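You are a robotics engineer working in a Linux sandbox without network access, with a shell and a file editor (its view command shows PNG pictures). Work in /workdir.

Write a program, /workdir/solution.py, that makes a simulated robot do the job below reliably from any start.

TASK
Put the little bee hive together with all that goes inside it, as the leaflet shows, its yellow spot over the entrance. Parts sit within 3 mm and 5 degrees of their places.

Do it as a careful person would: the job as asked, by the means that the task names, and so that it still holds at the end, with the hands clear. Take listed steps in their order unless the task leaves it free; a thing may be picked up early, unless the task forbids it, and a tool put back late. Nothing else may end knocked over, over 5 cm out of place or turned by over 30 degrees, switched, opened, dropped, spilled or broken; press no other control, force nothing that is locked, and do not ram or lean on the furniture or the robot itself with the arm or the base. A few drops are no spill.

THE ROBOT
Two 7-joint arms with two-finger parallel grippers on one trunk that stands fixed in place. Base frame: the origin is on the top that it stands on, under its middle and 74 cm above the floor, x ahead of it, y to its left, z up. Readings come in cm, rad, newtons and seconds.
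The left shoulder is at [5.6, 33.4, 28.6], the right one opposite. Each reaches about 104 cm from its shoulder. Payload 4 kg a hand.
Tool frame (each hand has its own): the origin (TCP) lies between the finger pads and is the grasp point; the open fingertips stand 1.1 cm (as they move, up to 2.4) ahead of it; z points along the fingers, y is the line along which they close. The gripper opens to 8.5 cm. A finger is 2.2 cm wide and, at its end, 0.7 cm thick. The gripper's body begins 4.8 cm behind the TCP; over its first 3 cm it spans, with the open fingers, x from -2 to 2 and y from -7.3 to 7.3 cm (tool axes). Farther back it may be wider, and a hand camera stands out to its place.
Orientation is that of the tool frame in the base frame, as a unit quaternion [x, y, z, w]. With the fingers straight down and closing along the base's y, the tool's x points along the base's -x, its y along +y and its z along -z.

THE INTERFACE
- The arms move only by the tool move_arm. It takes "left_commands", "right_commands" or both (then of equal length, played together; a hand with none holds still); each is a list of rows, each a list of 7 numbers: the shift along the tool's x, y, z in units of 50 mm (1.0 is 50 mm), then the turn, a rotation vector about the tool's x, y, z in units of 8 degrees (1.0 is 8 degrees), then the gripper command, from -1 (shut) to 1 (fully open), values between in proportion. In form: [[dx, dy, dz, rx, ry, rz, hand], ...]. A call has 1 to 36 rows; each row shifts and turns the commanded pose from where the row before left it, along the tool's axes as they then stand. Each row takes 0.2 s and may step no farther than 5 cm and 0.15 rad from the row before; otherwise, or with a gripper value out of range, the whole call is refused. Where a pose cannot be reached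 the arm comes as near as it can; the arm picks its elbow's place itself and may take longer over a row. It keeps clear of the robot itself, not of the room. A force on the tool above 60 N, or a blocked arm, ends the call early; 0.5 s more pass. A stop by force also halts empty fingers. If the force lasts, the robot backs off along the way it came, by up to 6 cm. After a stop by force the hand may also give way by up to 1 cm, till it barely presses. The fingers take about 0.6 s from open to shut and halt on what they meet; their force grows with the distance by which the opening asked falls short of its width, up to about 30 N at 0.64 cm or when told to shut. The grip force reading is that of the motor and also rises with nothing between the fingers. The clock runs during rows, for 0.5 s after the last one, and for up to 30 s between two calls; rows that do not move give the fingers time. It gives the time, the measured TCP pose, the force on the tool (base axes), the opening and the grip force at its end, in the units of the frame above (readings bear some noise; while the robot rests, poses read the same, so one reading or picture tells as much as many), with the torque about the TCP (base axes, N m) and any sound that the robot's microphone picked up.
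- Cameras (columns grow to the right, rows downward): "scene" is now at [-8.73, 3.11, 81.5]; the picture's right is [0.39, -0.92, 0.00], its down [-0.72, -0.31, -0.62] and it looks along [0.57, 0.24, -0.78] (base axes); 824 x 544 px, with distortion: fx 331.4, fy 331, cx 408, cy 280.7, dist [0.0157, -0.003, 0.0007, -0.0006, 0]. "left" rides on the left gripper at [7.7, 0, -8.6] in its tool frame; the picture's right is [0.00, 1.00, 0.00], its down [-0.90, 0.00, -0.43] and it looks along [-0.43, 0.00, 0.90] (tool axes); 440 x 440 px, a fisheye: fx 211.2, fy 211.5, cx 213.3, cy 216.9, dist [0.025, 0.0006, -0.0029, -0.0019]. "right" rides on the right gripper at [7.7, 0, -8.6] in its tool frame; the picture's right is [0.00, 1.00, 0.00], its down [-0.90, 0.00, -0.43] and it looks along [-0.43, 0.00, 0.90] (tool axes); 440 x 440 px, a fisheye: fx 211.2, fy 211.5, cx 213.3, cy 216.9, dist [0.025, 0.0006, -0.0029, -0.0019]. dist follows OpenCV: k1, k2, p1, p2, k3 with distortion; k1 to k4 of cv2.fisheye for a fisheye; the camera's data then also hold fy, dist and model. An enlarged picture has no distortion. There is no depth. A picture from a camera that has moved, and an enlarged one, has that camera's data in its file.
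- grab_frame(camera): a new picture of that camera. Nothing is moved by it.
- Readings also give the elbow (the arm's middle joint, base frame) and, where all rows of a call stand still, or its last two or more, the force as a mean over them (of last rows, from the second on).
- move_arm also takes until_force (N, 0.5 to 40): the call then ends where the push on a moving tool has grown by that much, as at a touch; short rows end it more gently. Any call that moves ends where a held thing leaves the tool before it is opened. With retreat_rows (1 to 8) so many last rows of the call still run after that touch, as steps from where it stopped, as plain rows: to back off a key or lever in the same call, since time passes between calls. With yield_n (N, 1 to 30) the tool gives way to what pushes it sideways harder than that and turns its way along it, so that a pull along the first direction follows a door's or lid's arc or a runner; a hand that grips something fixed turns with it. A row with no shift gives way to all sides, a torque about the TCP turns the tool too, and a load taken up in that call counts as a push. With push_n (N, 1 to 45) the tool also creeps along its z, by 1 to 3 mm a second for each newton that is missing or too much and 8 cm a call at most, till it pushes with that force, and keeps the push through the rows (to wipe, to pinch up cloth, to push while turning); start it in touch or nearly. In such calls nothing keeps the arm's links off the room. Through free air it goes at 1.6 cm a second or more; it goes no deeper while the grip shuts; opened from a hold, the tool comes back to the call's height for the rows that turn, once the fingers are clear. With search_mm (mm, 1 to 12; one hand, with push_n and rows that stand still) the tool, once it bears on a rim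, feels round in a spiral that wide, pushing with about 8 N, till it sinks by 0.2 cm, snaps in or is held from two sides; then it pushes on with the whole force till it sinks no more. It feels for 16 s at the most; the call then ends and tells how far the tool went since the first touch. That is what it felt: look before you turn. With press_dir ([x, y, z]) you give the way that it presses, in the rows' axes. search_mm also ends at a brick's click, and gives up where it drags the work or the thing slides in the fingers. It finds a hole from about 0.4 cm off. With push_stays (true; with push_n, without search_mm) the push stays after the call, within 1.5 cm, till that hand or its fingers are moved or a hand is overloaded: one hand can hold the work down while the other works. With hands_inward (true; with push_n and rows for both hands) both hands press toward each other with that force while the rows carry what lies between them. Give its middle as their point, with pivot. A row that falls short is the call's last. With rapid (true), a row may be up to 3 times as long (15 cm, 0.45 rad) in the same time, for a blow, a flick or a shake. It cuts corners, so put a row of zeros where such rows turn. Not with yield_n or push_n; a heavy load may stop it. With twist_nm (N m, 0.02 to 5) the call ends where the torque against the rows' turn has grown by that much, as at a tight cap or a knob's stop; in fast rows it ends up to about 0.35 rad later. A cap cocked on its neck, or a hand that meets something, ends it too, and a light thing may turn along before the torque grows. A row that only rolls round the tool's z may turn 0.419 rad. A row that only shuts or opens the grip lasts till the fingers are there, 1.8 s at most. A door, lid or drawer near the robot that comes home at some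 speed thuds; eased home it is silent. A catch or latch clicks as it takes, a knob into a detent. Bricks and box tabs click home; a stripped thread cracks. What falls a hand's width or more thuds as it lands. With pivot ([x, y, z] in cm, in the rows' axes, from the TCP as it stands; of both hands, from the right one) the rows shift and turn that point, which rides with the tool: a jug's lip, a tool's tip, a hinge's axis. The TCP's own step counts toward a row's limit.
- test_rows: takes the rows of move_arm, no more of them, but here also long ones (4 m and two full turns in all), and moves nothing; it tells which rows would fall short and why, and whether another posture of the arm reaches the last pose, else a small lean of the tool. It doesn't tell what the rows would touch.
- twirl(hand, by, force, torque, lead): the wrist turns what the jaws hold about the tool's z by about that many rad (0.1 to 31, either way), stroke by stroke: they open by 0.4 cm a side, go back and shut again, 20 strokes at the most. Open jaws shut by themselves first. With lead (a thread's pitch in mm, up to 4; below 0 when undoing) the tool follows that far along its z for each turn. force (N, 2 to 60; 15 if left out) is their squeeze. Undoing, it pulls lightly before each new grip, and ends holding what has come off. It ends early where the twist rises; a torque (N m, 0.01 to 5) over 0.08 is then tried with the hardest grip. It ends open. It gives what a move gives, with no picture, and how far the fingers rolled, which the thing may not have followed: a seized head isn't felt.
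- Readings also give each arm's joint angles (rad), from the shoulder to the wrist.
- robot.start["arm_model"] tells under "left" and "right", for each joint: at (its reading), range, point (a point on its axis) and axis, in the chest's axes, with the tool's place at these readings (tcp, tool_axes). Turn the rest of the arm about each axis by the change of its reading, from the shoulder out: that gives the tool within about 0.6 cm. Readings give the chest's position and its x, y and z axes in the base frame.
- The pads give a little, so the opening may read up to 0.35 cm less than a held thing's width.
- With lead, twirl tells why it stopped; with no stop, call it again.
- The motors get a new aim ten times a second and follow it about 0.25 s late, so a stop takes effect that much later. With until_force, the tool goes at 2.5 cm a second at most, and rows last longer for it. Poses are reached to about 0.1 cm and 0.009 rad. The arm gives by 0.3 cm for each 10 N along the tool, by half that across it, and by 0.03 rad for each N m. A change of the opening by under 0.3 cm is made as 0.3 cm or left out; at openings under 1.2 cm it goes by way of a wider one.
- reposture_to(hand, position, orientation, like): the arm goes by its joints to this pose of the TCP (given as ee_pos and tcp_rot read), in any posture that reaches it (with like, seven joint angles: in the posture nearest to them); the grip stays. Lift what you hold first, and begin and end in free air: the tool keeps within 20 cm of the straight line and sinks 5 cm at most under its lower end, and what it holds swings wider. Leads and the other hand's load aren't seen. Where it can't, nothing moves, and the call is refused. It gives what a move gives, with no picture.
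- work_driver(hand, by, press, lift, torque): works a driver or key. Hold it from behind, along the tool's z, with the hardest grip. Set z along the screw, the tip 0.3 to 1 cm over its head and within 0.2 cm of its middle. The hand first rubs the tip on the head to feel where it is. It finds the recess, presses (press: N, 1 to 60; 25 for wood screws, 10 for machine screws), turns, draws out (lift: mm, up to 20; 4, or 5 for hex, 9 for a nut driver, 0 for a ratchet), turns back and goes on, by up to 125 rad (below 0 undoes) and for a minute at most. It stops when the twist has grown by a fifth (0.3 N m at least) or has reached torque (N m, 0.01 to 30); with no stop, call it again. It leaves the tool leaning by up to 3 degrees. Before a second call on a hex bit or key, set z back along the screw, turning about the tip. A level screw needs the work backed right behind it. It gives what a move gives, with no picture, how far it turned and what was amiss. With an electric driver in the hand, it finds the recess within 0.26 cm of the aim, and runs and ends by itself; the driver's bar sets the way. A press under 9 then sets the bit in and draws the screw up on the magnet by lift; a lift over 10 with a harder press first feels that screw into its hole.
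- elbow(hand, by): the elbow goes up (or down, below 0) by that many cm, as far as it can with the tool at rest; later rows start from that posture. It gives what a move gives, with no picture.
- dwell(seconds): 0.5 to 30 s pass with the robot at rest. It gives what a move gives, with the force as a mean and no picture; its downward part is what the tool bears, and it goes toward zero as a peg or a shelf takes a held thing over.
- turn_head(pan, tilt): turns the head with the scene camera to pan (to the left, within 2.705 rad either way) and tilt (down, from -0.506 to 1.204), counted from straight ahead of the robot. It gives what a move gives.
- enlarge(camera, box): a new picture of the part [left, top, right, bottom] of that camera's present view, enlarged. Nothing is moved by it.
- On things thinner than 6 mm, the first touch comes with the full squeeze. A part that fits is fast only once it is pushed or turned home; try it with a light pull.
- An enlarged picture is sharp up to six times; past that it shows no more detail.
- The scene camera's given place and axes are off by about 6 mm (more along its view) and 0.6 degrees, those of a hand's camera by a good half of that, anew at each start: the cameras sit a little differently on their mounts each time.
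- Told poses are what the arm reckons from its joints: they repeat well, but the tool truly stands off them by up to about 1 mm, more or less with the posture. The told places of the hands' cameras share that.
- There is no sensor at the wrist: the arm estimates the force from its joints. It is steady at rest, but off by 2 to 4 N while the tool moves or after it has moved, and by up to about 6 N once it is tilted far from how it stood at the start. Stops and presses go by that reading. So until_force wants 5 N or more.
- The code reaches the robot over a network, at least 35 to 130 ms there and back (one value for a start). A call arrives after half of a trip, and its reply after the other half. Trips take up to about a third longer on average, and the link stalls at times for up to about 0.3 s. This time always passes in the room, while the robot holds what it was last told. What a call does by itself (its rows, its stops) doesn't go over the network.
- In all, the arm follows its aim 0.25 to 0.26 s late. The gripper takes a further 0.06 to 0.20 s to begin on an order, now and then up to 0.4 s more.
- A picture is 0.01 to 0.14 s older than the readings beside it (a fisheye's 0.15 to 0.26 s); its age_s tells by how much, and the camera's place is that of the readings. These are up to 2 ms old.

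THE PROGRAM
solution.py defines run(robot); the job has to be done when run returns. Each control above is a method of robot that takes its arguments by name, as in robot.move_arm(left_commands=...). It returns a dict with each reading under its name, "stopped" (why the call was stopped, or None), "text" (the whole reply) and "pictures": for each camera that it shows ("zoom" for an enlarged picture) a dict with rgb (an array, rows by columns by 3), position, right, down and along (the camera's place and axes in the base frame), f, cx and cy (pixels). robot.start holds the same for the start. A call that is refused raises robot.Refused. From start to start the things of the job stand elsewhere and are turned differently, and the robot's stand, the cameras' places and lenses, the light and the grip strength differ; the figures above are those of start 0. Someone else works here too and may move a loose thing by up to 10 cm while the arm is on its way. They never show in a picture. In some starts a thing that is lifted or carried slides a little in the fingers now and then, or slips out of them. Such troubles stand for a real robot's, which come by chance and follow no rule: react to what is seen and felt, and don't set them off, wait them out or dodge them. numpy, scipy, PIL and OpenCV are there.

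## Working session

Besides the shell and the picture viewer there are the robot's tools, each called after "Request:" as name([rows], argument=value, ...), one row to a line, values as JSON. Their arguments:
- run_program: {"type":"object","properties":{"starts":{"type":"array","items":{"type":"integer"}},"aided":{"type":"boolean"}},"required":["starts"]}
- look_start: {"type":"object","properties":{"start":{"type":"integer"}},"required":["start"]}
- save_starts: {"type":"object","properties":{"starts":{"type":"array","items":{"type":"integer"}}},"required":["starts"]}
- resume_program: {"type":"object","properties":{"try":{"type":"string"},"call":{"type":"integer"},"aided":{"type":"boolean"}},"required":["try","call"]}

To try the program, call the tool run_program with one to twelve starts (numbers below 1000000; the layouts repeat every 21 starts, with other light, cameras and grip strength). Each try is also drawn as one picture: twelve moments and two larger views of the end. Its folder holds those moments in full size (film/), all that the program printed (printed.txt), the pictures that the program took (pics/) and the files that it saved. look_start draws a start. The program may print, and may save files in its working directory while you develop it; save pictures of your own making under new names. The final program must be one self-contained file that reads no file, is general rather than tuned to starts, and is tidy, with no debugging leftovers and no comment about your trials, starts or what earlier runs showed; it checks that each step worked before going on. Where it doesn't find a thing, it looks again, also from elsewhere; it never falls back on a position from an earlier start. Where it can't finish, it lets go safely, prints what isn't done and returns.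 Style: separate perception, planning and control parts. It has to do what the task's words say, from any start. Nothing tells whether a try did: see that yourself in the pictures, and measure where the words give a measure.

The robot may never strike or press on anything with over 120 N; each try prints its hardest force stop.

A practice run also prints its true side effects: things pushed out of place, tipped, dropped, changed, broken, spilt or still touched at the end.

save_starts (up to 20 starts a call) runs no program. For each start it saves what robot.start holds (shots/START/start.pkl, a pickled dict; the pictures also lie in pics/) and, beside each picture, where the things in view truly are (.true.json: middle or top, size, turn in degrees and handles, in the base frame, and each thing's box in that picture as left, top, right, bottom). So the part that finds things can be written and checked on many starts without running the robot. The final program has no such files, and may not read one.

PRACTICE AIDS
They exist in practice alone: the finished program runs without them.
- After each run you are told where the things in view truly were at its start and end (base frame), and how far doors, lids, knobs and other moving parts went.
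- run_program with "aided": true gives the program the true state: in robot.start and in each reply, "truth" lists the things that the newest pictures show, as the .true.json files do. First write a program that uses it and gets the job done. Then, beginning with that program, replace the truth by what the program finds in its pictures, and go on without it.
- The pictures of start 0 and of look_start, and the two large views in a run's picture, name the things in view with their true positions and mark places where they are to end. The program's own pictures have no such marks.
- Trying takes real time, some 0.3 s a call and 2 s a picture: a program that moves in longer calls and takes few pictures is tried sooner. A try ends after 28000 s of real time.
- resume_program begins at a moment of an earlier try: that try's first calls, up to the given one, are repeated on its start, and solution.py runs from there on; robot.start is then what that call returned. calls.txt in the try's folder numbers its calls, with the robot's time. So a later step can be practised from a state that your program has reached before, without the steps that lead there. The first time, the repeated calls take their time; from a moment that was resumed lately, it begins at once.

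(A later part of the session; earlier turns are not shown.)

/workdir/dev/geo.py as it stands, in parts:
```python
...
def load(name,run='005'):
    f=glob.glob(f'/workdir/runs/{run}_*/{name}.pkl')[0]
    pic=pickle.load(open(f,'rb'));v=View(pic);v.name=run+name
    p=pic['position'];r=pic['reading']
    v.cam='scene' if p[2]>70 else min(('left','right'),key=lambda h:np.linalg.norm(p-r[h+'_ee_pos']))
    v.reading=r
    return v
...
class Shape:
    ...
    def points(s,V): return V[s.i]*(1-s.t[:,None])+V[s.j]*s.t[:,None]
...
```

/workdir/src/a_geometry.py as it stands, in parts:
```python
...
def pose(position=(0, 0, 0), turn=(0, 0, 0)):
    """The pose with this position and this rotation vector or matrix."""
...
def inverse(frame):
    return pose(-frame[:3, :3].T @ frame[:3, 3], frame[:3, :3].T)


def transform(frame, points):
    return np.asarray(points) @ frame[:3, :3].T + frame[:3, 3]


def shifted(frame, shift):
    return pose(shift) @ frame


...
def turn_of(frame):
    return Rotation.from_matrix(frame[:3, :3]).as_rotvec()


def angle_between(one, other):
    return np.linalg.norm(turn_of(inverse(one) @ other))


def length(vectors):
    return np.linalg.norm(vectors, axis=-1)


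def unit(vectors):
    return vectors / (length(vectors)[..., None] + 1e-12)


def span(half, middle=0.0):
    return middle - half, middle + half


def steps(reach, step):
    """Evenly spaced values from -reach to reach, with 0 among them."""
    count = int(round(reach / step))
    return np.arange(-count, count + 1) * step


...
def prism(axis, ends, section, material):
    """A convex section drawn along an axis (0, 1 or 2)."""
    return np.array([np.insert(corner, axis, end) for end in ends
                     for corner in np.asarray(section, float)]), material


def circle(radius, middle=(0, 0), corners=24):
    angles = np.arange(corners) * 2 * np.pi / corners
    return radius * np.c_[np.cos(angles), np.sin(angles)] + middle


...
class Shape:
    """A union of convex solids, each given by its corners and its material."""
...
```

View /tmp/m.png

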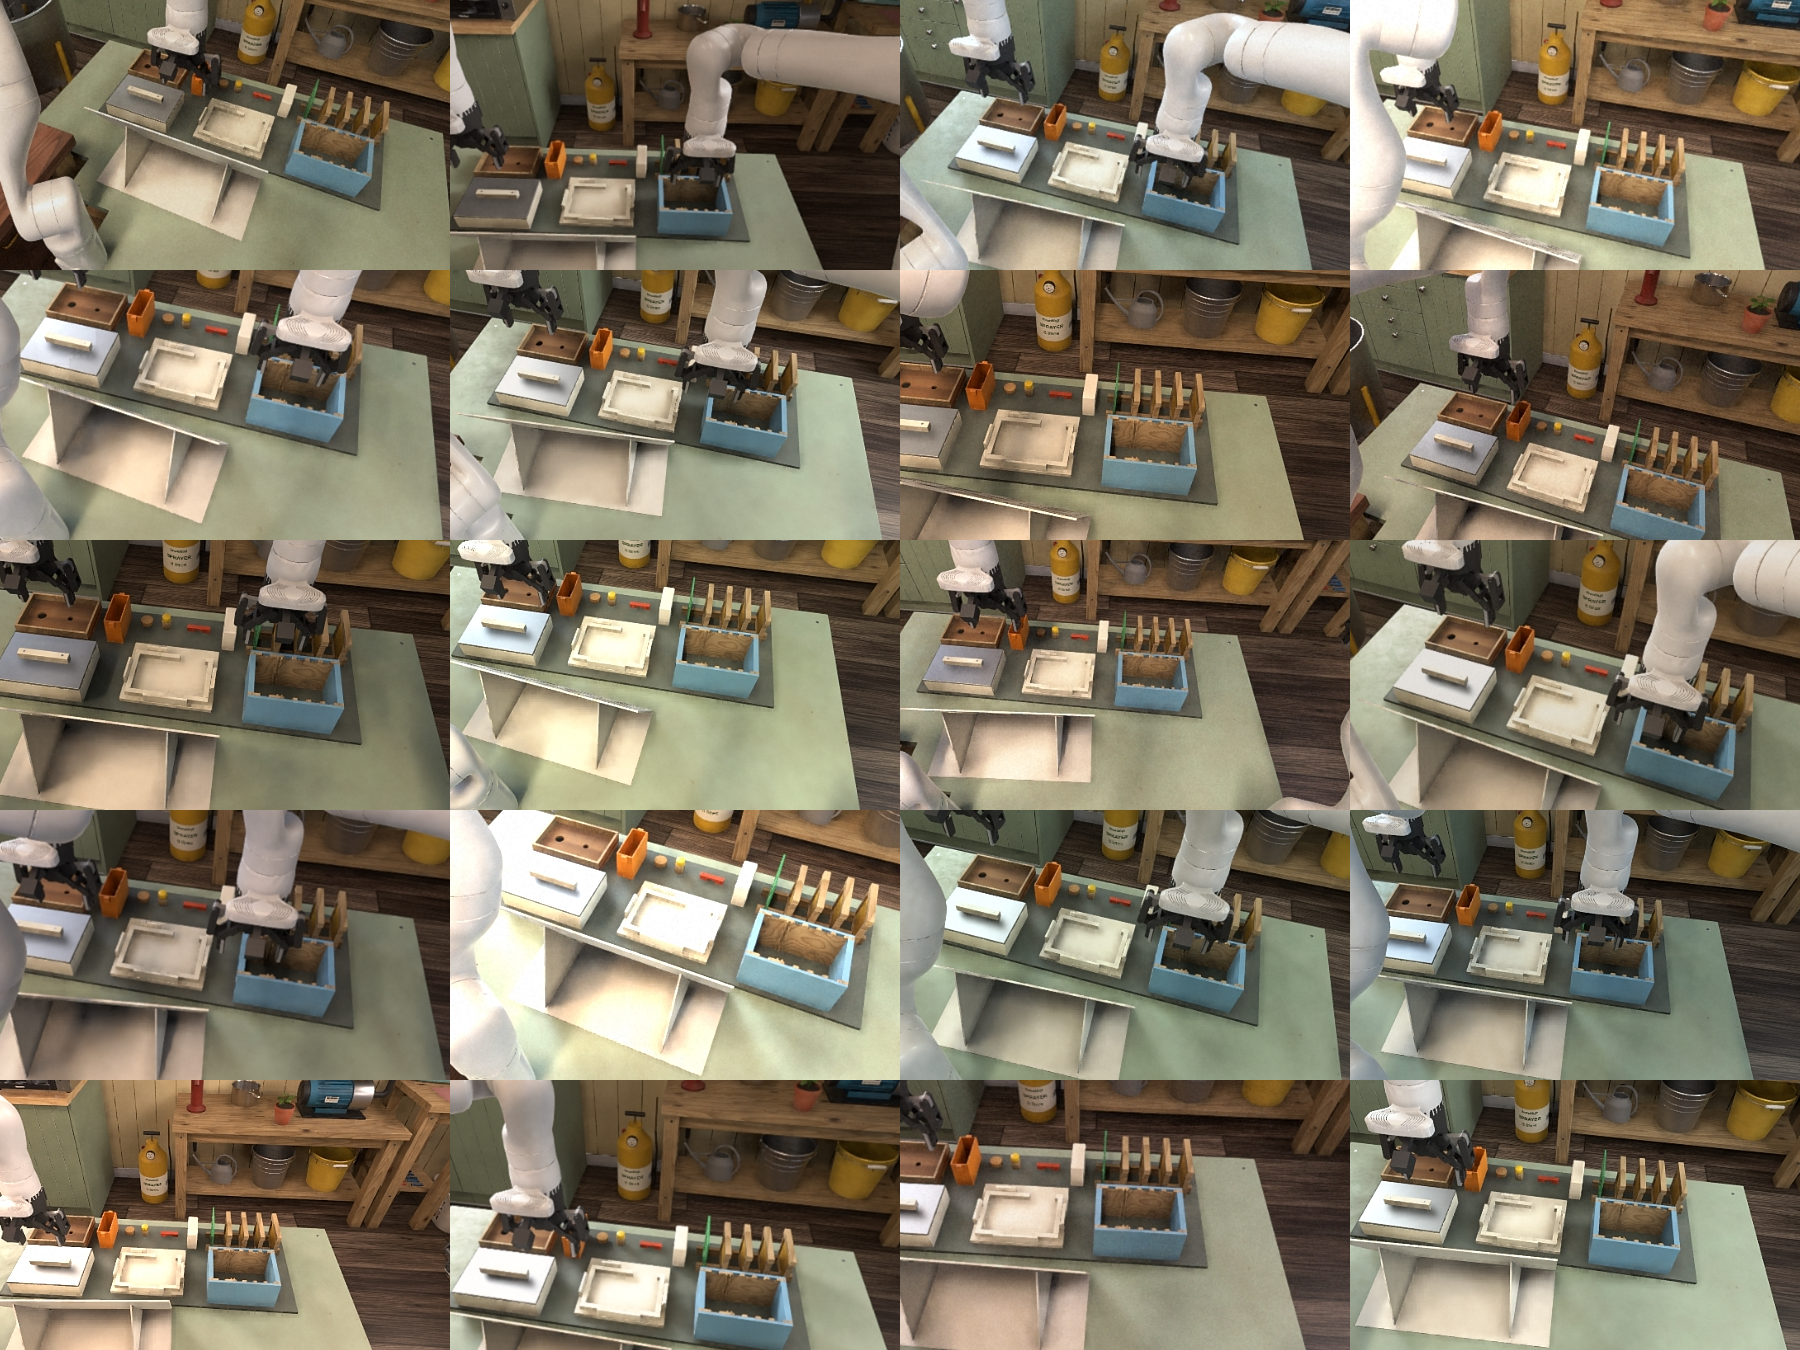

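```bash
cd /workdir; df -h . | tail -1; du -sh runs; ls runs/005_start0/pics | head -12; head -20 runs/005_start0/calls.txt | cut -c1-200; python3 -c "
import pickle,numpy as np
for s in range(20):
    d=pickle.load(open(f'/workdir/shots/{s}/start.pkl','rb'));m=d['arm_model']['left'];P=np.array(m['point'])+d['chest position']
    print(s,d['chest position'],P[1].round(1),np.linalg.norm(P[3]-P[1]).round(1),np.linalg.norm(P[5]-P[3]).round(1),np.linalg.norm(P[5]-m['tcp']-d['chest position']).round(1),d['left_ee_pos'],d['right_ee_pos'],d['pictures']['scene']['f'],d['pictures']['left']['f'],d['pictures']['scene']['rgb'].shape,d['pictures']['scene']['position'])
"
```

```text
/dev/vda        252G  1.8G   80G   3% /
325M	runs
000_left.json
000_left.png
000_right.json
000_right.png
000_scene.json
000_scene.png
005_left.json
005_left.png
006_zoom.json
006_zoom.png
007_zoom.json
007_zoom.png
1 1.2 s move_arm
2 3.6 s reposture_to
3 6.0 s move_arm
4 6.0 s grab_frame
5 6.1 s enlarge
6 6.2 s enlarge
7 6.2 s enlarge
8 6.3 s enlarge
9 6.4 s enlarge
10 8.5 s move_arm
11 8.6 s grab_frame
12 8.7 s enlarge
13 8.8 s enlarge
14 8.8 s enlarge
15 8.9 s enlarge
16 9.1 s enlarge
17 11.0 s move_arm
18 11.1 s grab_frame
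19 11.2 s enlarge
20 11.2 s enlarge
0 [-0.0, -0.0, 28.58] [ 5.6 33.4 28.6] 42.1 31.4 31.0 [39.97, 22.76, 32.01] [46.28, -58.09, 26.05] 331.4 211.2 (544, 824, 3) [-8.73  3.11 81.5 ]
1 [0.02, -0.01, 28.58] [ 6.5 32.7 28.6] 42.1 31.4 31.0 [41.9, 34.72, 33.73] [44.47, -11.52, 27.6] 333.5 211.2 (544, 824, 3) [-7.03  0.41 83.3 ]
2 [-0.0, 0.02, 28.58] [ 6.5 32.8 28.6] 42.1 31.4 31.0 [41.4, 35.23, 35.88] [37.64, -1.42, 26.09] 328.5 211.2 (544, 824, 3) [-7.9   2.54 82.38]
3 [0.02, 0.01, 28.57] [ 6.3 33.5 28.6] 42.1 31.4 31.0 [48.72, 41.01, 25.87] [48.54, -54.31, 31.15] 358.9 211.2 (544, 824, 3) [-7.65  2.13 82.59]
4 [-0.01, 0.01, 28.58] [ 6.3 33.5 28.6] 42.1 31.4 31.0 [45.71, 41.37, 30.98] [37.33, -4.48, 28.28] 398.4 211.2 (544, 824, 3) [-8.79  2.08 81.01]
5 [0.01, -0.01, 28.58] [ 6.5 32.7 28.6] 42.1 31.4 31.0 [41.71, 34.88, 33.8] [37.49, -3.21, 28.61] 357.1 211.2 (544, 824, 3) [-8.34  1.87 81.48]
6 [0.01, 0.02, 28.57] [ 6.4 33.4 28.6] 42.1 31.4 31.0 [47.79, 37.88, 28.65] [37.31, -48.68, 34.17] 422.1 211.2 (544, 824, 3) [-7.61  1.05 82.32]
7 [-0.02, 0.0, 28.58] [ 5.7 33.5 28.6] 42.1 31.5 31.0 [45.07, 30.35, 34.18] [37.25, -48.67, 35.48] 357.9 211.2 (544, 824, 3) [-7.66  3.1  83.13]
8 [0.0, 0.02, 28.58] [ 6.3 33.5 28.6] 42.1 31.4 31.0 [50.31, 36.86, 25.14] [45.43, -7.12, 25.81] 423.3 211.2 (544, 824, 3) [-8.2   1.24 81.51]
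9 [0.0, -0.01, 28.58] [ 5.6 33.3 28.6] 42.1 31.4 31.0 [42.39, 33.93, 27.1] [48.32, -54.37, 27.15] 364.6 211.2 (544, 824, 3) [-8.54  1.41 81.11]
10 [-0.01, -0.02, 28.57] [ 5.6 33.4 28.6] 42.1 31.4 31.0 [39.55, 23.68, 34.56] [46.53, -57.53, 30.36] 319.8 211.2 (544, 824, 3) [-8.13  0.81 81.51]
11 [0.0, -0.01, 28.59] [ 6.5 32.7 28.6] 42.1 31.4 31.0 [42.33, 34.13, 35.2] [37.6, -0.76, 25.3] 418.4 211.2 (544, 824, 3) [-8.11  3.14 82.36]
12 [0.01, 0.01, 28.58] [ 6.5 33.3 28.6] 42.1 31.5 31.0 [42.76, 33.6, 26.18] [37.64, -0.63, 26.05] 429.8 211.2 (544, 824, 3) [-8.04  1.65 81.82]
13 [-0.0, -0.0, 28.58] [ 6.2 33.5 28.6] 42.1 31.4 31.0 [44.94, 44.33, 33.11] [48.35, -54.31, 27.58] 437.2 211.2 (544, 824, 3) [-8.88  2.97 81.27]
14 [0.01, 0.01, 28.58] [ 6.3 33.5 28.6] 42.1 31.4 31.0 [47.28, 41.21, 33.87] [37.57, -1.96, 28.15] 387.6 211.2 (544, 824, 3) [-8.44  2.36 81.53]
15 [-0.01, -0.0, 28.58] [ 6.2 33.5 28.6] 42.1 31.4 31.0 [53.62, 39.48, 27.97] [37.6, -2.12, 29.18] 360.7 211.2 (544, 824, 3) [-7.93  1.39 81.89]
16 [-0.01, -0.01, 28.57] [ 6.4 32.7 28.6] 42.1 31.4 31.0 [45.2, 35.57, 26.62] [35.7, -51.58, 35.31] 328.8 211.2 (544, 824, 3) [-7.12  0.63 83.12]
17 [-0.01, -0.0, 28.58] [ 5.6 33.4 28.6] 42.1 31.4 31.0 [39.24, 23.99, 30.15] [35.85, -51.09, 33.88] 399.9 211.2 (544, 824, 3) [-7.32  1.51 82.95]
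18 [0.01, 0.0, 28.58] [ 5.6 33.3 28.6] 42.1 31.4 31.0 [43.07, 33.15, 33.12] [37.21, -48.74, 35.89] 423.5 211.2 (544, 824, 3) [-8.04  0.61 81.62]
19 [0.0, 0.01, 28.58] [ 5.6 33.4 28.6] 42.1 31.4 31.0 [38.66, 24.89, 34.75] [35.62, -51.57, 35.8] 403.3 211.2 (544, 824, 3) [-7.87  1.27 81.96]
```

```bash
cd /workdir/src; cat > c_robot.py <<'EOF'


# ======================================================================== the robot's build

HANDS = {"left": 1, "right": -1}
UPPER_ARM, FOREARM, WRIST_TO_TCP, ARM_RADIUS = 42.1, 31.4, 31.0, 5.5
FULL_OPENING = 8.5
LENS = np.array([7.7, 0, -8.6])
FACING = pose(turn=np.diag([1.0, -1.0, -1.0]))  # fingers down, the hand's camera on the far side
CAMERA_POD = Shape([box((3, 10.3), span(2.6), (-13.5, -8.0), "robot")])


def other_hand(hand):
    return "right" if hand == "left" else "left"


def shoulder(hand):
    return np.array([6.0, 33.2 * HANDS[hand], 28.6])


def fingertip(opening):
    """How far the fingertips stand ahead of the TCP."""
    return np.sqrt(5.67 ** 2 - (opening / 2 - 0.55) ** 2) - 3.2


@lru_cache(maxsize=None)
def gripper(opening):
    half, tip = opening / 2, fingertip(opening)
    links = np.array([(half + 0.1, tip - 3.5), (half + 2.5, tip - 3.5), (max(half + 3.2, 6.8), -6.0),
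                      (6.8, -9.5), (0, -9.5), (max(half - 2.2, 0), -4.6)])
    solids = [box(span(2.6), span(4.3), (-9, -4.8), "robot"),
              prism(2, (-WRIST_TO_TCP, -8.3), circle(4.6, corners=12), "robot")]
    for side in SIDES:
        solids += [box(span(1.1), span(0.35, side * (half + 0.35)), (tip - 3.75, tip), "robot"),
                   box(span(0.75), span(0.71, side * (half + 0.71)), (tip - 3.75, tip - 0.65), "robot"),
                   prism(0, span(2), links * (side, 1), "robot")]
    return Shape(solids)


def hand_solids(tool, opening, with_pod=True):
    return [(gripper(round(float(opening), 1)), tool)] + [(CAMERA_POD, tool)] * with_pod


def wrist_of(tool):
    return transform(tool, -WRIST_TO_TCP * Z)


def lean_and_roll(tool):
    """Splits an orientation into a lean of the fingers from straight down and a roll from FACING."""
    axis = np.cross(-Z, tool[:3, 2])
    lean = unit(axis) * np.arctan2(length(axis), -tool[2, 2])
    upright = pose(turn=-lean) @ tool
    return np.append(lean, np.arctan2(upright[1, 0], upright[0, 0]))


def tool_pose(position, angles):
    """The inverse of lean_and_roll."""
    return pose(position, angles[:3]) @ pose(turn=Z * angles[3]) @ FACING


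def between(start, end, share):
    """A pose on the way from one to another; the wrist never rolls through its stop."""
    mix = lambda one, other: one + (other - one) * share
    return tool_pose(mix(start[:3, 3], end[:3, 3]), mix(lean_and_roll(start), lean_and_roll(end)))


def within_reach(hand, tool):
    wrist = wrist_of(tool)
    line = wrist - shoulder(hand)
    distance, way = length(line), unit(line)
    if not 28 < distance < UPPER_ARM + FOREARM - 1.5:
        return False
    along = (UPPER_ARM ** 2 - FOREARM ** 2 + distance ** 2) / (2 * distance)
    elbow = way * along + unit(Z - way * way[2]) * np.sqrt(UPPER_ARM ** 2 - along ** 2)
    bend = np.arccos(np.clip(unit(line - elbow) @ tool[:3, 2], -1, 1))
    return bend < 1.97 and abs(lean_and_roll(tool)[3] - np.arctan2(line[1], line[0])) < 2.6
EOF
cat > d_view.py <<'EOF'


# ======================================================================== perception

class Lens:
    """Maps points in a camera's frame to pixels and back."""

    def __init__(self, picture):
        self.focal = np.array([picture["f"], picture.get("fy", picture["f"])])
        self.centre = np.array([picture["cx"], picture["cy"]])
        self.size = np.array(picture["rgb"].shape[1::-1])
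        self.fisheye = picture.get("model") == "fisheye"
        self.dist = picture.get("dist")

    def pixels(self, points):
        x, y, z, k = points[..., 0], points[..., 1], points[..., 2], self.dist
        if self.fisheye:
            radius = np.hypot(x, y) + 1e-9
            angle = np.minimum(np.arctan2(radius, z), 1.5)
            scale = angle * np.polyval([*k[::-1], 1], angle * angle) / radius
            x, y = x * scale, y * scale
        else:
            x, y = x / np.maximum(z, 1e-3), y / np.maximum(z, 1e-3)
            if k is not None:
                r2 = np.minimum(x * x + y * y, 4)
                scale = np.polyval([k[4], k[1], k[0], 1], r2)
                x, y = (x * scale + 2 * k[2] * x * y + k[3] * (r2 + 2 * x * x),
                        y * scale + k[2] * (r2 + 2 * y * y) + 2 * k[3] * x * y)
        return np.stack([x, y], -1) * self.focal + self.centre

    def rays(self, pixels):
        flat = (pixels - self.centre) / self.focal
        for _ in range(5):
            radius = np.minimum(length(flat)[..., None], 1.5) + 1e-9
            rays = np.concatenate([unit(flat) * np.sin(radius), np.cos(radius)] if self.fisheye
                                  else [flat, np.ones_like(radius)], -1)
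            flat = flat + (pixels - self.pixels(rays)) / self.focal
        return unit(rays)

    def shows(self, pixels):
        inside = ((pixels > 4) & (pixels < self.size - 5)).all(-1)
        return inside & (length(pixels - self.centre) < 1.03 * self.focal[0]) if self.fisheye else inside

    def window(self, points):
        """The box to enlarge so that it shows these points, or None if the plain picture does as well."""
        flat = points[:, :2] / np.maximum(points[:, 2:], 1e-3)
        low, high = flat.min(0), flat.max(0)
        half = self.size / 2 * max(((high - low) / self.size).max(), 1 / (6 * self.focal[0]))
        if self.size[0] / (2 * half[0]) < 1.15 * self.focal[0]:
            return None
        grid = np.stack(np.meshgrid(steps(1, 0.5), steps(1, 0.5)), -1) * half + (low + high) / 2
        pixels = self.pixels(np.dstack([grid, np.ones(grid.shape[:2])]))
        first = np.maximum([pixels[:, 0, 0].max(), pixels[0, :, 1].max()], 0)
        last = np.minimum([pixels[:, -1, 0].min(), pixels[-1, :, 1].min()], self.size)
        return [int(value) for value in (*first, *last)] if (last - first > 20).all() else None


def camera_pose(picture):
    axes = Rotation.from_matrix(np.c_[picture["right"], picture["down"], picture["along"]])
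    return pose(picture["position"], axes.as_matrix())
EOF
cat > g_control.py <<'EOF'


# ======================================================================== control

FAST, CARRYING, GENTLE, CREEPING = 4.8, 3.0, 1.0, 0.25  # cm a row


class Rig:
    """Moves the arms and the fingers and takes the pictures."""

    def __init__(self, robot):
        self.robot, self.reading = robot, robot.start
        self.opening = dict.fromkeys(HANDS, FULL_OPENING)
        self.aim = {hand: self.tool(hand) for hand in HANDS}  # the orientation last commanded
        pictures = robot.start["pictures"]
        self.lenses = {camera: Lens(pictures[camera]) for camera in (*HANDS, "scene")}
        self.mounts = {hand: inverse(self.tool(hand)) @ camera_pose(pictures[hand]) for hand in HANDS}
        self.head = camera_pose(pictures["scene"])

    def tool(self, hand):
        return pose(self.reading[f"{hand}_ee_pos"], Rotation.from_quat(self.reading[f"{hand}_tcp_rot"]).as_matrix())

    def width(self, hand):
        return self.reading[f"{hand}_grip_width"]

    def force(self, hand):
        return np.array(self.reading[f"{hand}_ft_force"])

    def still_row(self, hand):
        return [0.0] * 6 + [2 * self.opening[hand] / FULL_OPENING - 1]

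    def rows(self, hand, waypoints, speed):
        """Eased rows from the present pose through the waypoints, and the orientation that each commands."""
        here, aim = self.tool(hand), self.aim[hand]
        lag = pose(turn=here[:3, :3].T @ aim[:3, :3])
        rows, last = [], here
        for goal in waypoints:
            sweep = length(lean_and_roll(goal) - lean_and_roll(here))
            effort = max(length(goal[:3, 3] - here[:3, 3]) / speed, sweep / min(0.13, speed / 25))
            count = int(np.ceil(1.5 * effort)) if effort > 1 else 1
            for share in np.arange(1, count + 1) / count:
                point = between(here, goal, share * share * (3 - 2 * share))
                shift = aim[:3, :3].T @ (point[:3, 3] - last[:3, 3])
                turn = turn_of(inverse(aim) @ point @ lag)
                last, aim = point, point @ lag
                rows.append(([*map(float, shift / 5), *map(float, np.degrees(turn) / 8), self.still_row(hand)[6]], aim))
            here = goal
        return rows

    def move(self, paths, speed=FAST, guard=None, rest=0):
        """Takes hands through their waypoints. Returns why the move was stopped, or None."""
        plans = {hand: self.rows(hand, waypoints, speed) for hand, waypoints in paths.items()}
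        count = max(map(len, plans.values())) + rest
        for hand, plan in plans.items():
            plan += [(self.still_row(hand), plan[-1][1])] * (count - len(plan))
        for first in range(0, count, 36):
            batch = {hand: plan[first:first + 36] for hand, plan in plans.items()}
            self.reading = self.robot.move_arm(
                **{f"{hand}_commands": [row for row, _ in plan] for hand, plan in batch.items()},
                **({"until_force": guard} if guard else {}))
            stopped = self.reading["stopped"]
            for hand, plan in batch.items():
                aims = [aim for _, aim in plan]
                if stopped:
                    self.aim[hand] = min([self.aim[hand], *aims], key=lambda aim: self.offset(hand, aim))
                else:
                    self.aim[hand] = aims[-1]
            if stopped:
                return stopped
        return None

    def offset(self, hand, goal):
        """How far the tool is from a pose; a turn counts as the way of a point 10 cm out."""
        here = self.tool(hand)
        return length(goal[:3, 3] - here[:3, 3]) + 10 * angle_between(here, goal)

    def settle(self, hand, goal, point=None, tolerance=0.035):
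        """Works off the arm's friction until a point that rides with the tool is where the goal puts it."""
        local = np.zeros(3) if point is None else transform(inverse(goal), point)
        for _ in range(4):
            here = self.tool(hand)
            miss = transform(goal, local) - transform(here, local)
            level = angle_between(here, goal) < 0.005
            if level and length(miss * (1, 1, 0.5)) < tolerance:
                break
            stopped = self.move({hand: [shifted(here, miss) if level else goal]}, GENTLE, rest=2)
            if stopped:
                return stopped
        return None

    def jaws(self, hand, opening):
        self.opening[hand] = float(np.clip(opening, 0, FULL_OPENING))
        self.reading = self.robot.move_arm(**{f"{hand}_commands": [self.still_row(hand)]})

    def raise_elbow(self, hand, goal):
        """Goes to a pose in the posture with the elbow up and the wrist unwound."""
        line = goal[:3, 3] - shoulder(hand)
        self.reading = self.robot.reposture_to(
            hand=hand, position=goal[:3, 3].tolist(),
            orientation=Rotation.from_matrix(goal[:3, :3]).as_quat().tolist(),
            like=[float(-np.arctan2(line[1], line[0])), 0.4, 0.0, 1.4, 0.0, 1.1, 0.0])
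        self.aim[hand] = self.tool(hand) if self.offset(hand, goal) > 0.6 else goal

    def face(self, point):
        """Turns the head to a point."""
        line = point - self.head[:3, 3]
        self.reading = self.robot.turn_head(pan=float(np.arctan2(point[1], point[0])),
                                            tilt=float(np.arctan2(-line[2], length(line[:2]))))
        self.head = camera_pose(self.picture("scene"))

    def picture(self, camera, points=None):
        """A picture, enlarged to the points if any are given."""
        place = self.head if camera == "scene" else self.tool(camera) @ self.mounts[camera]
        window = None if points is None else self.lenses[camera].window(transform(inverse(place), points))
        if window is None:
            return self.robot.grab_frame(camera=camera)["pictures"][camera]
        return self.robot.enlarge(camera=camera, box=window)["pictures"]["zoom"]
EOF
cd /workdir; grep -h "^post\|  ->" runs/010_start*/printed.txt | head -20; grep -h "  -> \[" runs/010_start1/printed.txt | head -3;  python3 -c "
import pickle,numpy as np
for s in range(20):
    d=pickle.load(open(f'/workdir/shots/{s}/start.pkl','rb'));print(s,d['left_joint angles'],d['right_joint angles'],d['left_tcp_rot'],d['right_tcp_rot'],d['head pan, tilt'])
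print(d['arm_model']['left']['axis'][0],d['arm_model']['right']['axis'][0])"
```

```text
post left [52. 38. 34.] [-0.39  0.19 -0.31  1.58  0.04  1.12  0.08] 0.00 0.000
  -> [51.99, 38.04, 33.94] [-0.354, 0.19, -0.267, 1.585, 0.026, 1.11, 0.091] None
post right [ 52. -38.  34.] [-0.39  0.19 -0.31  1.58  0.04  1.12  0.07] 0.00 0.000
  -> [51.95, -37.98, 34.0] [-0.354, 0.188, -0.272, 1.585, 0.031, 1.11, 0.086] None
post left [52. 38. 34.] [-0.39  0.2  -0.32  1.58  0.04  1.12  0.07] 0.00 0.000
  -> [52.04, 38.03, 33.99] [-0.335, 0.19, -0.246, 1.58, 0.024, 1.115, 0.094] None
post right [ 52. -38.  34.] [-0.39  0.2  -0.31  1.58  0.04  1.12  0.08] 0.00 0.000
  -> [52.06, -37.96, 33.99] [-0.37, 0.197, -0.295, 1.576, 0.042, 1.121, 0.079] None
post left [52. 38. 34.] [-0.39  0.19 -0.31  1.58  0.04  1.12  0.08] 0.00 0.000
  -> [51.98, 38.01, 34.02] [-0.354, 0.19, -0.267, 1.581, 0.026, 1.114, 0.089] None
post right [ 52. -38.  34.] [-0.39  0.19 -0.31  1.58  0.04  1.12  0.08] 0.00 0.000
  -> [51.98, -38.02, 34.06] [-0.354, 0.194, -0.272, 1.576, 0.031, 1.122, 0.08] None
post left [52. 38. 34.] [-0.39  0.2  -0.32  1.58  0.04  1.12  0.07] 0.00 0.000
  -> [52.01, 37.95, 33.98] [-0.379, 0.195, -0.298, 1.576, 0.033, 1.119, 0.08] None
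post right [ 52. -38.  34.] [-0.39  0.2  -0.32  1.58  0.04  1.12  0.08] 0.00 0.000
  -> [51.98, -38.05, 34.0] [-0.358, 0.192, -0.276, 1.58, 0.033, 1.117, 0.087] None
  -> [51.99, 38.04, 33.94] [-0.354, 0.19, -0.267, 1.585, 0.026, 1.11, 0.091] None
  -> [51.95, -37.98, 34.0] [-0.354, 0.188, -0.272, 1.585, 0.031, 1.11, 0.086] None
0 [-0.723, 0.503, -1.534, 1.663, 0.504, 1.471, 2.279] [-0.255, 0.449, 0.468, 1.47, -0.206, 1.272, -2.398] [-0.001, 1.0, 0.0, 0.0] [0.0, 1.0, 0.0, 0.0] [0.405, 0.902]
1 [2.044, -0.698, 1.304, 1.663, 0.675, 1.667, 2.403] [0.106, 0.407, -0.586, 1.524, 0.23, 1.283, 2.421] [0.0, 1.0, -0.001, 0.002] [0.0, 1.0, 0.0, 0.0] [0.045, 0.691]
2 [2.047, -0.723, 1.234, 1.613, 0.688, 1.758, 2.381] [0.735, 0.372, -0.066, 1.55, 0.024, 1.22, 2.337] [0.0, 1.0, 0.0, 0.001] [0.001, 1.0, 0.001, 0.0] [0.304, 0.796]
3 [0.504, 0.476, 1.045, 1.623, -0.424, 1.292, -2.529] [0.019, 0.466, 0.791, 1.353, -0.326, 1.454, -2.388] [0.0, 1.0, 0.0, 0.0] [0.0, 1.0, -0.001, 0.0] [0.25, 0.771]
4 [0.548, 0.339, 1.051, 1.597, -0.298, 1.377, -2.606] [0.639, 0.305, -0.131, 1.578, 0.042, 1.262, 2.365] [0.001, 1.0, 0.0, 0.001] [0.0, 1.0, 0.0, 0.0] [0.279, 0.967]
5 [2.068, -0.752, 1.25, 1.662, 0.716, 1.719, 2.344] [0.667, 0.323, -0.122, 1.539, 0.042, 1.279, 2.346] [-0.001, 1.0, 0.0, 0.0] [0.0, 1.0, 0.0, 0.002] [0.239, 0.906]
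6 [0.728, 0.529, 1.34, 1.611, -0.52, 1.421, -2.478] [0.284, 0.106, 0.85, 1.669, -0.082, 1.403, -2.564] [0.001, 1.0, 0.0, 0.0] [0.0, 1.0, 0.0, 0.001] [0.124, 0.803]
7 [-0.557, 0.286, -0.834, 1.508, 0.215, 1.442, 2.859] [0.176, 0.093, 0.719, 1.628, -0.059, 1.445, -2.594] [0.001, 1.0, 0.001, 0.0] [0.001, 1.0, -0.001, -0.001] [0.356, 0.71]
8 [0.497, 0.459, 0.878, 1.602, -0.367, 1.253, -2.697] [0.314, 0.461, -0.408, 1.463, 0.187, 1.255, 2.402] [0.0, 1.0, 0.0, 0.0] [0.0, 1.0, 0.0, 0.0] [0.159, 0.902]
9 [-0.981, 0.62, -1.529, 1.758, 0.628, 1.395, 2.478] [-0.03, 0.469, 0.691, 1.456, -0.302, 1.323, -2.402] [0.0, 1.0, -0.001, 0.0] [0.0, 1.0, -0.001, 0.001] [0.187, 0.953]
10 [-0.752, 0.599, -1.719, 1.616, 0.595, 1.616, 2.175] [-0.147, 0.438, 0.63, 1.375, -0.257, 1.408, -2.368] [0.0, 1.0, 0.001, 0.001] [0.001, 1.0, 0.0, 0.0] [0.101, 0.901]
11 [2.129, -0.784, 1.213, 1.607, 0.745, 1.792, 2.297] [0.749, 0.389, -0.061, 1.552, 0.024, 1.204, 2.325] [0.0, 1.0, 0.0, 0.001] [0.001, 1.0, 0.0, -0.001] [0.379, 0.798]
12 [0.991, 0.429, 1.417, 1.827, -0.445, 1.272, -2.59] [0.763, 0.382, -0.044, 1.534, 0.017, 1.223, 2.334] [0.001, 1.0, 0.0, 0.001] [-0.001, 1.0, 0.001, 0.001] [0.204, 0.864]
13 [0.459, 0.314, 1.028, 1.543, -0.271, 1.436, -2.557] [-0.052, 0.461, 0.651, 1.44, -0.281, 1.335, -2.424] [0.001, 1.0, 0.0, 0.001] [0.002, 1.0, 0.0, 0.0] [0.394, 0.932]
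14 [0.581, 0.401, 1.171, 1.477, -0.37, 1.504, -2.557] [0.735, 0.346, -0.056, 1.518, 0.019, 1.278, 2.347] [0.0, 1.0, 0.0, 0.001] [0.001, 1.0, 0.0, 0.0] [0.302, 0.899]
15 [0.443, 0.552, 0.984, 1.419, -0.457, 1.412, -2.599] [0.726, 0.337, -0.063, 1.497, 0.021, 1.307, 2.349] [0.001, 1.0, 0.0, 0.001] [0.002, 1.0, 0.0, 0.0] [0.171, 0.853]
16 [2.138, -0.833, 1.424, 1.742, 0.82, 1.56, 2.349] [-0.122, 0.087, 0.487, 1.628, -0.038, 1.435, -2.525] [0.0, 1.0, -0.001, 0.001] [-0.002, 1.0, -0.002, 0.0] [0.07, 0.71]
17 [-0.784, 0.508, -1.553, 1.74, 0.515, 1.414, 2.286] [-0.009, 0.093, 0.6, 1.674, -0.052, 1.391, -2.524] [0.0, 1.0, 0.0, 0.0] [-0.001, 1.0, -0.001, 0.0] [0.173, 0.73]
18 [-0.962, 0.581, -1.583, 1.592, 0.583, 1.559, 2.51] [0.023, 0.086, 0.548, 1.613, -0.045, 1.456, -2.613] [0.0, 1.0, 0.0, 0.001] [0.0, 1.0, 0.0, 0.0] [0.077, 0.888]
19 [-0.813, 0.609, -1.775, 1.639, 0.595, 1.63, 2.178] [-0.176, 0.086, 0.429, 1.613, -0.035, 1.452, -2.534] [0.001, 1.0, 0.0, 0.0] [0.0, 1.0, 0.0, 0.0] [0.154, 0.846]
[0.0, 0.0, -1.0] [0.0, 0.0, 1.0]
```

```bash
cd /workdir/src; sed -i 's/like=\[float(-np.arctan2(line\[1\], line\[0\])), 0.4, 0.0, 1.4, 0.0, 1.1, 0.0\]/like=[float(-HANDS[hand] * np.arctan2(line[1], line[0])), 0.2, 0.0, 1.55, 0.0, 1.1, 0.0]/' g_control.py
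cat > /workdir/dev/e8.py <<'EOF'

import pickle
def lean(pitch=0,side=0,roll=0):
    R=Rotation.from_euler('y',-pitch,degrees=True)*Rotation.from_euler('x',side,degrees=True)*Rotation.from_euler('z',roll,degrees=True)
    return pose(turn=R.as_matrix())@FACING
def at(p,R): return shifted(R,p)
def corners(c,h): return np.array(list(product(*[(a-b,a+b) for a,b in zip(c,h)])))
def run(robot):
    rig=Rig(robot);log=[]
    def pic(cam,pts=None,tag=''):
        p=rig.picture(cam,pts);log.append(dict(tag=tag,cam=cam,pic=dict(p,rgb=cv2.imencode('.png',p['rgb'])[1]),reading={k:v for k,v in rig.reading.items() if k not in('pictures','arm_model')}))
    def tr(name): return [t for t in rig.reading['truth'] if t['name']==name]
    rig.move({h:[shifted(rig.tool(h),Z*(36-rig.tool(h)[2,3])),pose((48,36*s,36),rig.tool(h)[:3,:3])] for h,s in HANDS.items()})
    for h,s in HANDS.items():
        rig.raise_elbow(h,at((52,42*s,34),lean(15)));print(rig.reading[h+'_joint angles'])
    rig.face(np.array([62,10,0.]));pic('scene',None,'head');rig.move({'left':[rig.tool('left')]})
    L=tr('hive roof')[0]['centre'];O=np.array([round(L[0])+8,round(L[1])-29,0.])
    pic('scene',corners((61,12,4),(22,52,4)),'head');pic('scene',corners((61,-12,4),(22,29,4)),'head');pic('scene',corners((61,36,4),(22,29,4)),'head')
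    for roll in(0,80,-80):
        G={h:at(O+(-5 if roll==0 else -1,21*s,22),lean(12,0,roll*s)) for h,s in HANDS.items()}
        print([within_reach(h,G[h]) for h in G]);rig.move({h:[G[h]] for h in G},rest=3)
        print([round(rig.offset(h,G[h]),2) for h in G])
        for h in G: pic(h,None,'st%d'%roll)
    H=O+(-6,0,0)
    G={h:at(H+(-5,28.5*s,34),lean(15,-55*s)) for h,s in HANDS.items()}
    print([within_reach(h,G[h]) for h in G]);rig.move({h:[G[h]] for h in G},rest=3);print([round(rig.offset(h,G[h]),2) for h in G])
    for h in G: pic(h,None,'post');pic(h,corners(H+(0,0,8),(9,11,8)),'postz')
    pic('scene',None,'posthead')
    k=int(abs(sum(robot.start['left_joint angles'])+sum(robot.start['right_joint angles']))*1000+.5)
    last=[3.05,2.95,2.85,2.7,2.5][k%5];depth=[1.5,2.3][k//5%2];print('PARAM',last,depth)
    h='left';F=np.array(tr('fondant block')[0]['centre']);R=lean(20)
    g=at(F+Z*(3.4-depth)-R[:3,2]*fingertip(3.2),R)
    rig.opening[h]=4.8;rig.move({h:[at(O+(0,0,26),R),shifted(g,Z*5)]},rest=2);pic(h,None,'hover');pic(h,corners(F,(6,3,4)),'hoverz')
    F=np.array(tr('fondant block')[0]['centre']);g=at(F+Z*(3.4-depth)-R[:3,2]*fingertip(3.2),R)
    rig.move({h:[g]},GENTLE,guard=10);rig.settle(h,g);print('off',rig.offset(h,g));pic(h,corners(F,(6,3,4)),'pre')
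    def rep(t):
        f=tr('fondant block');r=rig.reading
        print(t,r['time_s'],r[h+'_grip_width'],r[h+'_grasp_force'],r[h+'_ft_force'],np.round(f[0]['centre']-(rig.tool(h)[:3,3]-g[:3,3])-F,1) if f else None,f[0]['tilt'] if f else None,r['stopped'])
    for w in np.arange(last+.62,last-.01,-.31): rig.jaws(h,w);rep('jaw%.2f'%w)
    rig.move({h:[shifted(g,Z*1.5)]},GENTLE);rep('lift');pic(h,corners(F+Z*1.5,(6,3,4)),'held')
    for i in range(4):
        rig.move({h:[shifted(g,Z*4),shifted(g,Z*1.5)]},CARRYING);rig.reading=robot.dwell(seconds=5);rep('hold')
    rig.move({h:[g]},CREEPING);rig.jaws(h,5);rig.move({h:[shifted(g,Z*6)]},rest=2);pic(h,corners(F+Z*2,(3,2,2)),'after');pic('right',corners(F+Z*1,(5,2,3)),'after')
    pickle.dump(dict(log=log,O=O),open('log.pkl','wb'))
EOF
cat a_geometry.py b_kit.py c_robot.py d_view.py g_control.py ../dev/e8.py > ../solution.py; cd ..; cat > /tmp/t.py <<'EOF'
exec(open('/workdir/solution.py').read())
st=pickle.load(open('/workdir/shots/3/start.pkl','rb'))
class R:
    start=st
rig=Rig(R)
print(rig.mounts['left'].round(2))
for c in('left','scene'):
    L=rig.lenses[c];px=np.array([[10.,200],[200,200],[400,300]]);print(L.pixels(L.rays(px)))
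print(rig.lenses['scene'].window(transform(inverse(rig.head),corners((61,12,4),(22,52,4)))))
g=at((52,42,34),lean(15));print(lean_and_roll(g),within_reach('left',g),np.abs(tool_pose(g[:3,3],lean_and_roll(g))-g).max())
r=rig.rows('left',[shifted(rig.tool('left'),Z*10)],FAST);print(np.round([a for a,b in r],3))
print(np.abs([a for a,b in rig.rows('left',[g],FAST)]).max(0))
EOF
python3 /tmp/t.py
```

```text
[[-0.   -0.9  -0.43  7.68]
 [ 1.   -0.   -0.    0.01]
 [ 0.   -0.43  0.9  -8.61]
 [ 0.    0.    0.    1.  ]]
[[  9.9999849  199.99999874]
 [200.         200.        ]
 [400.00001383 300.00000615]]
[[  9.99998515 199.99999817]
 [199.99999989 199.99999997]
 [400.         300.        ]]
[224, 189, 653, 471]
[ 0.         -0.26179939  0.          0.        ] True 9.769407505189065e-13
[[ 0.     0.    -0.312  0.     0.     0.     1.   ]
 [ 0.     0.    -0.688  0.     0.     0.     1.   ]
 [ 0.     0.    -0.688  0.     0.     0.     1.   ]
 [ 0.     0.    -0.312  0.     0.     0.     1.   ]]
[0.02926132 0.03507438 0.06223377 0.07604637 0.05047815 0.9119315
 1.        ]
```

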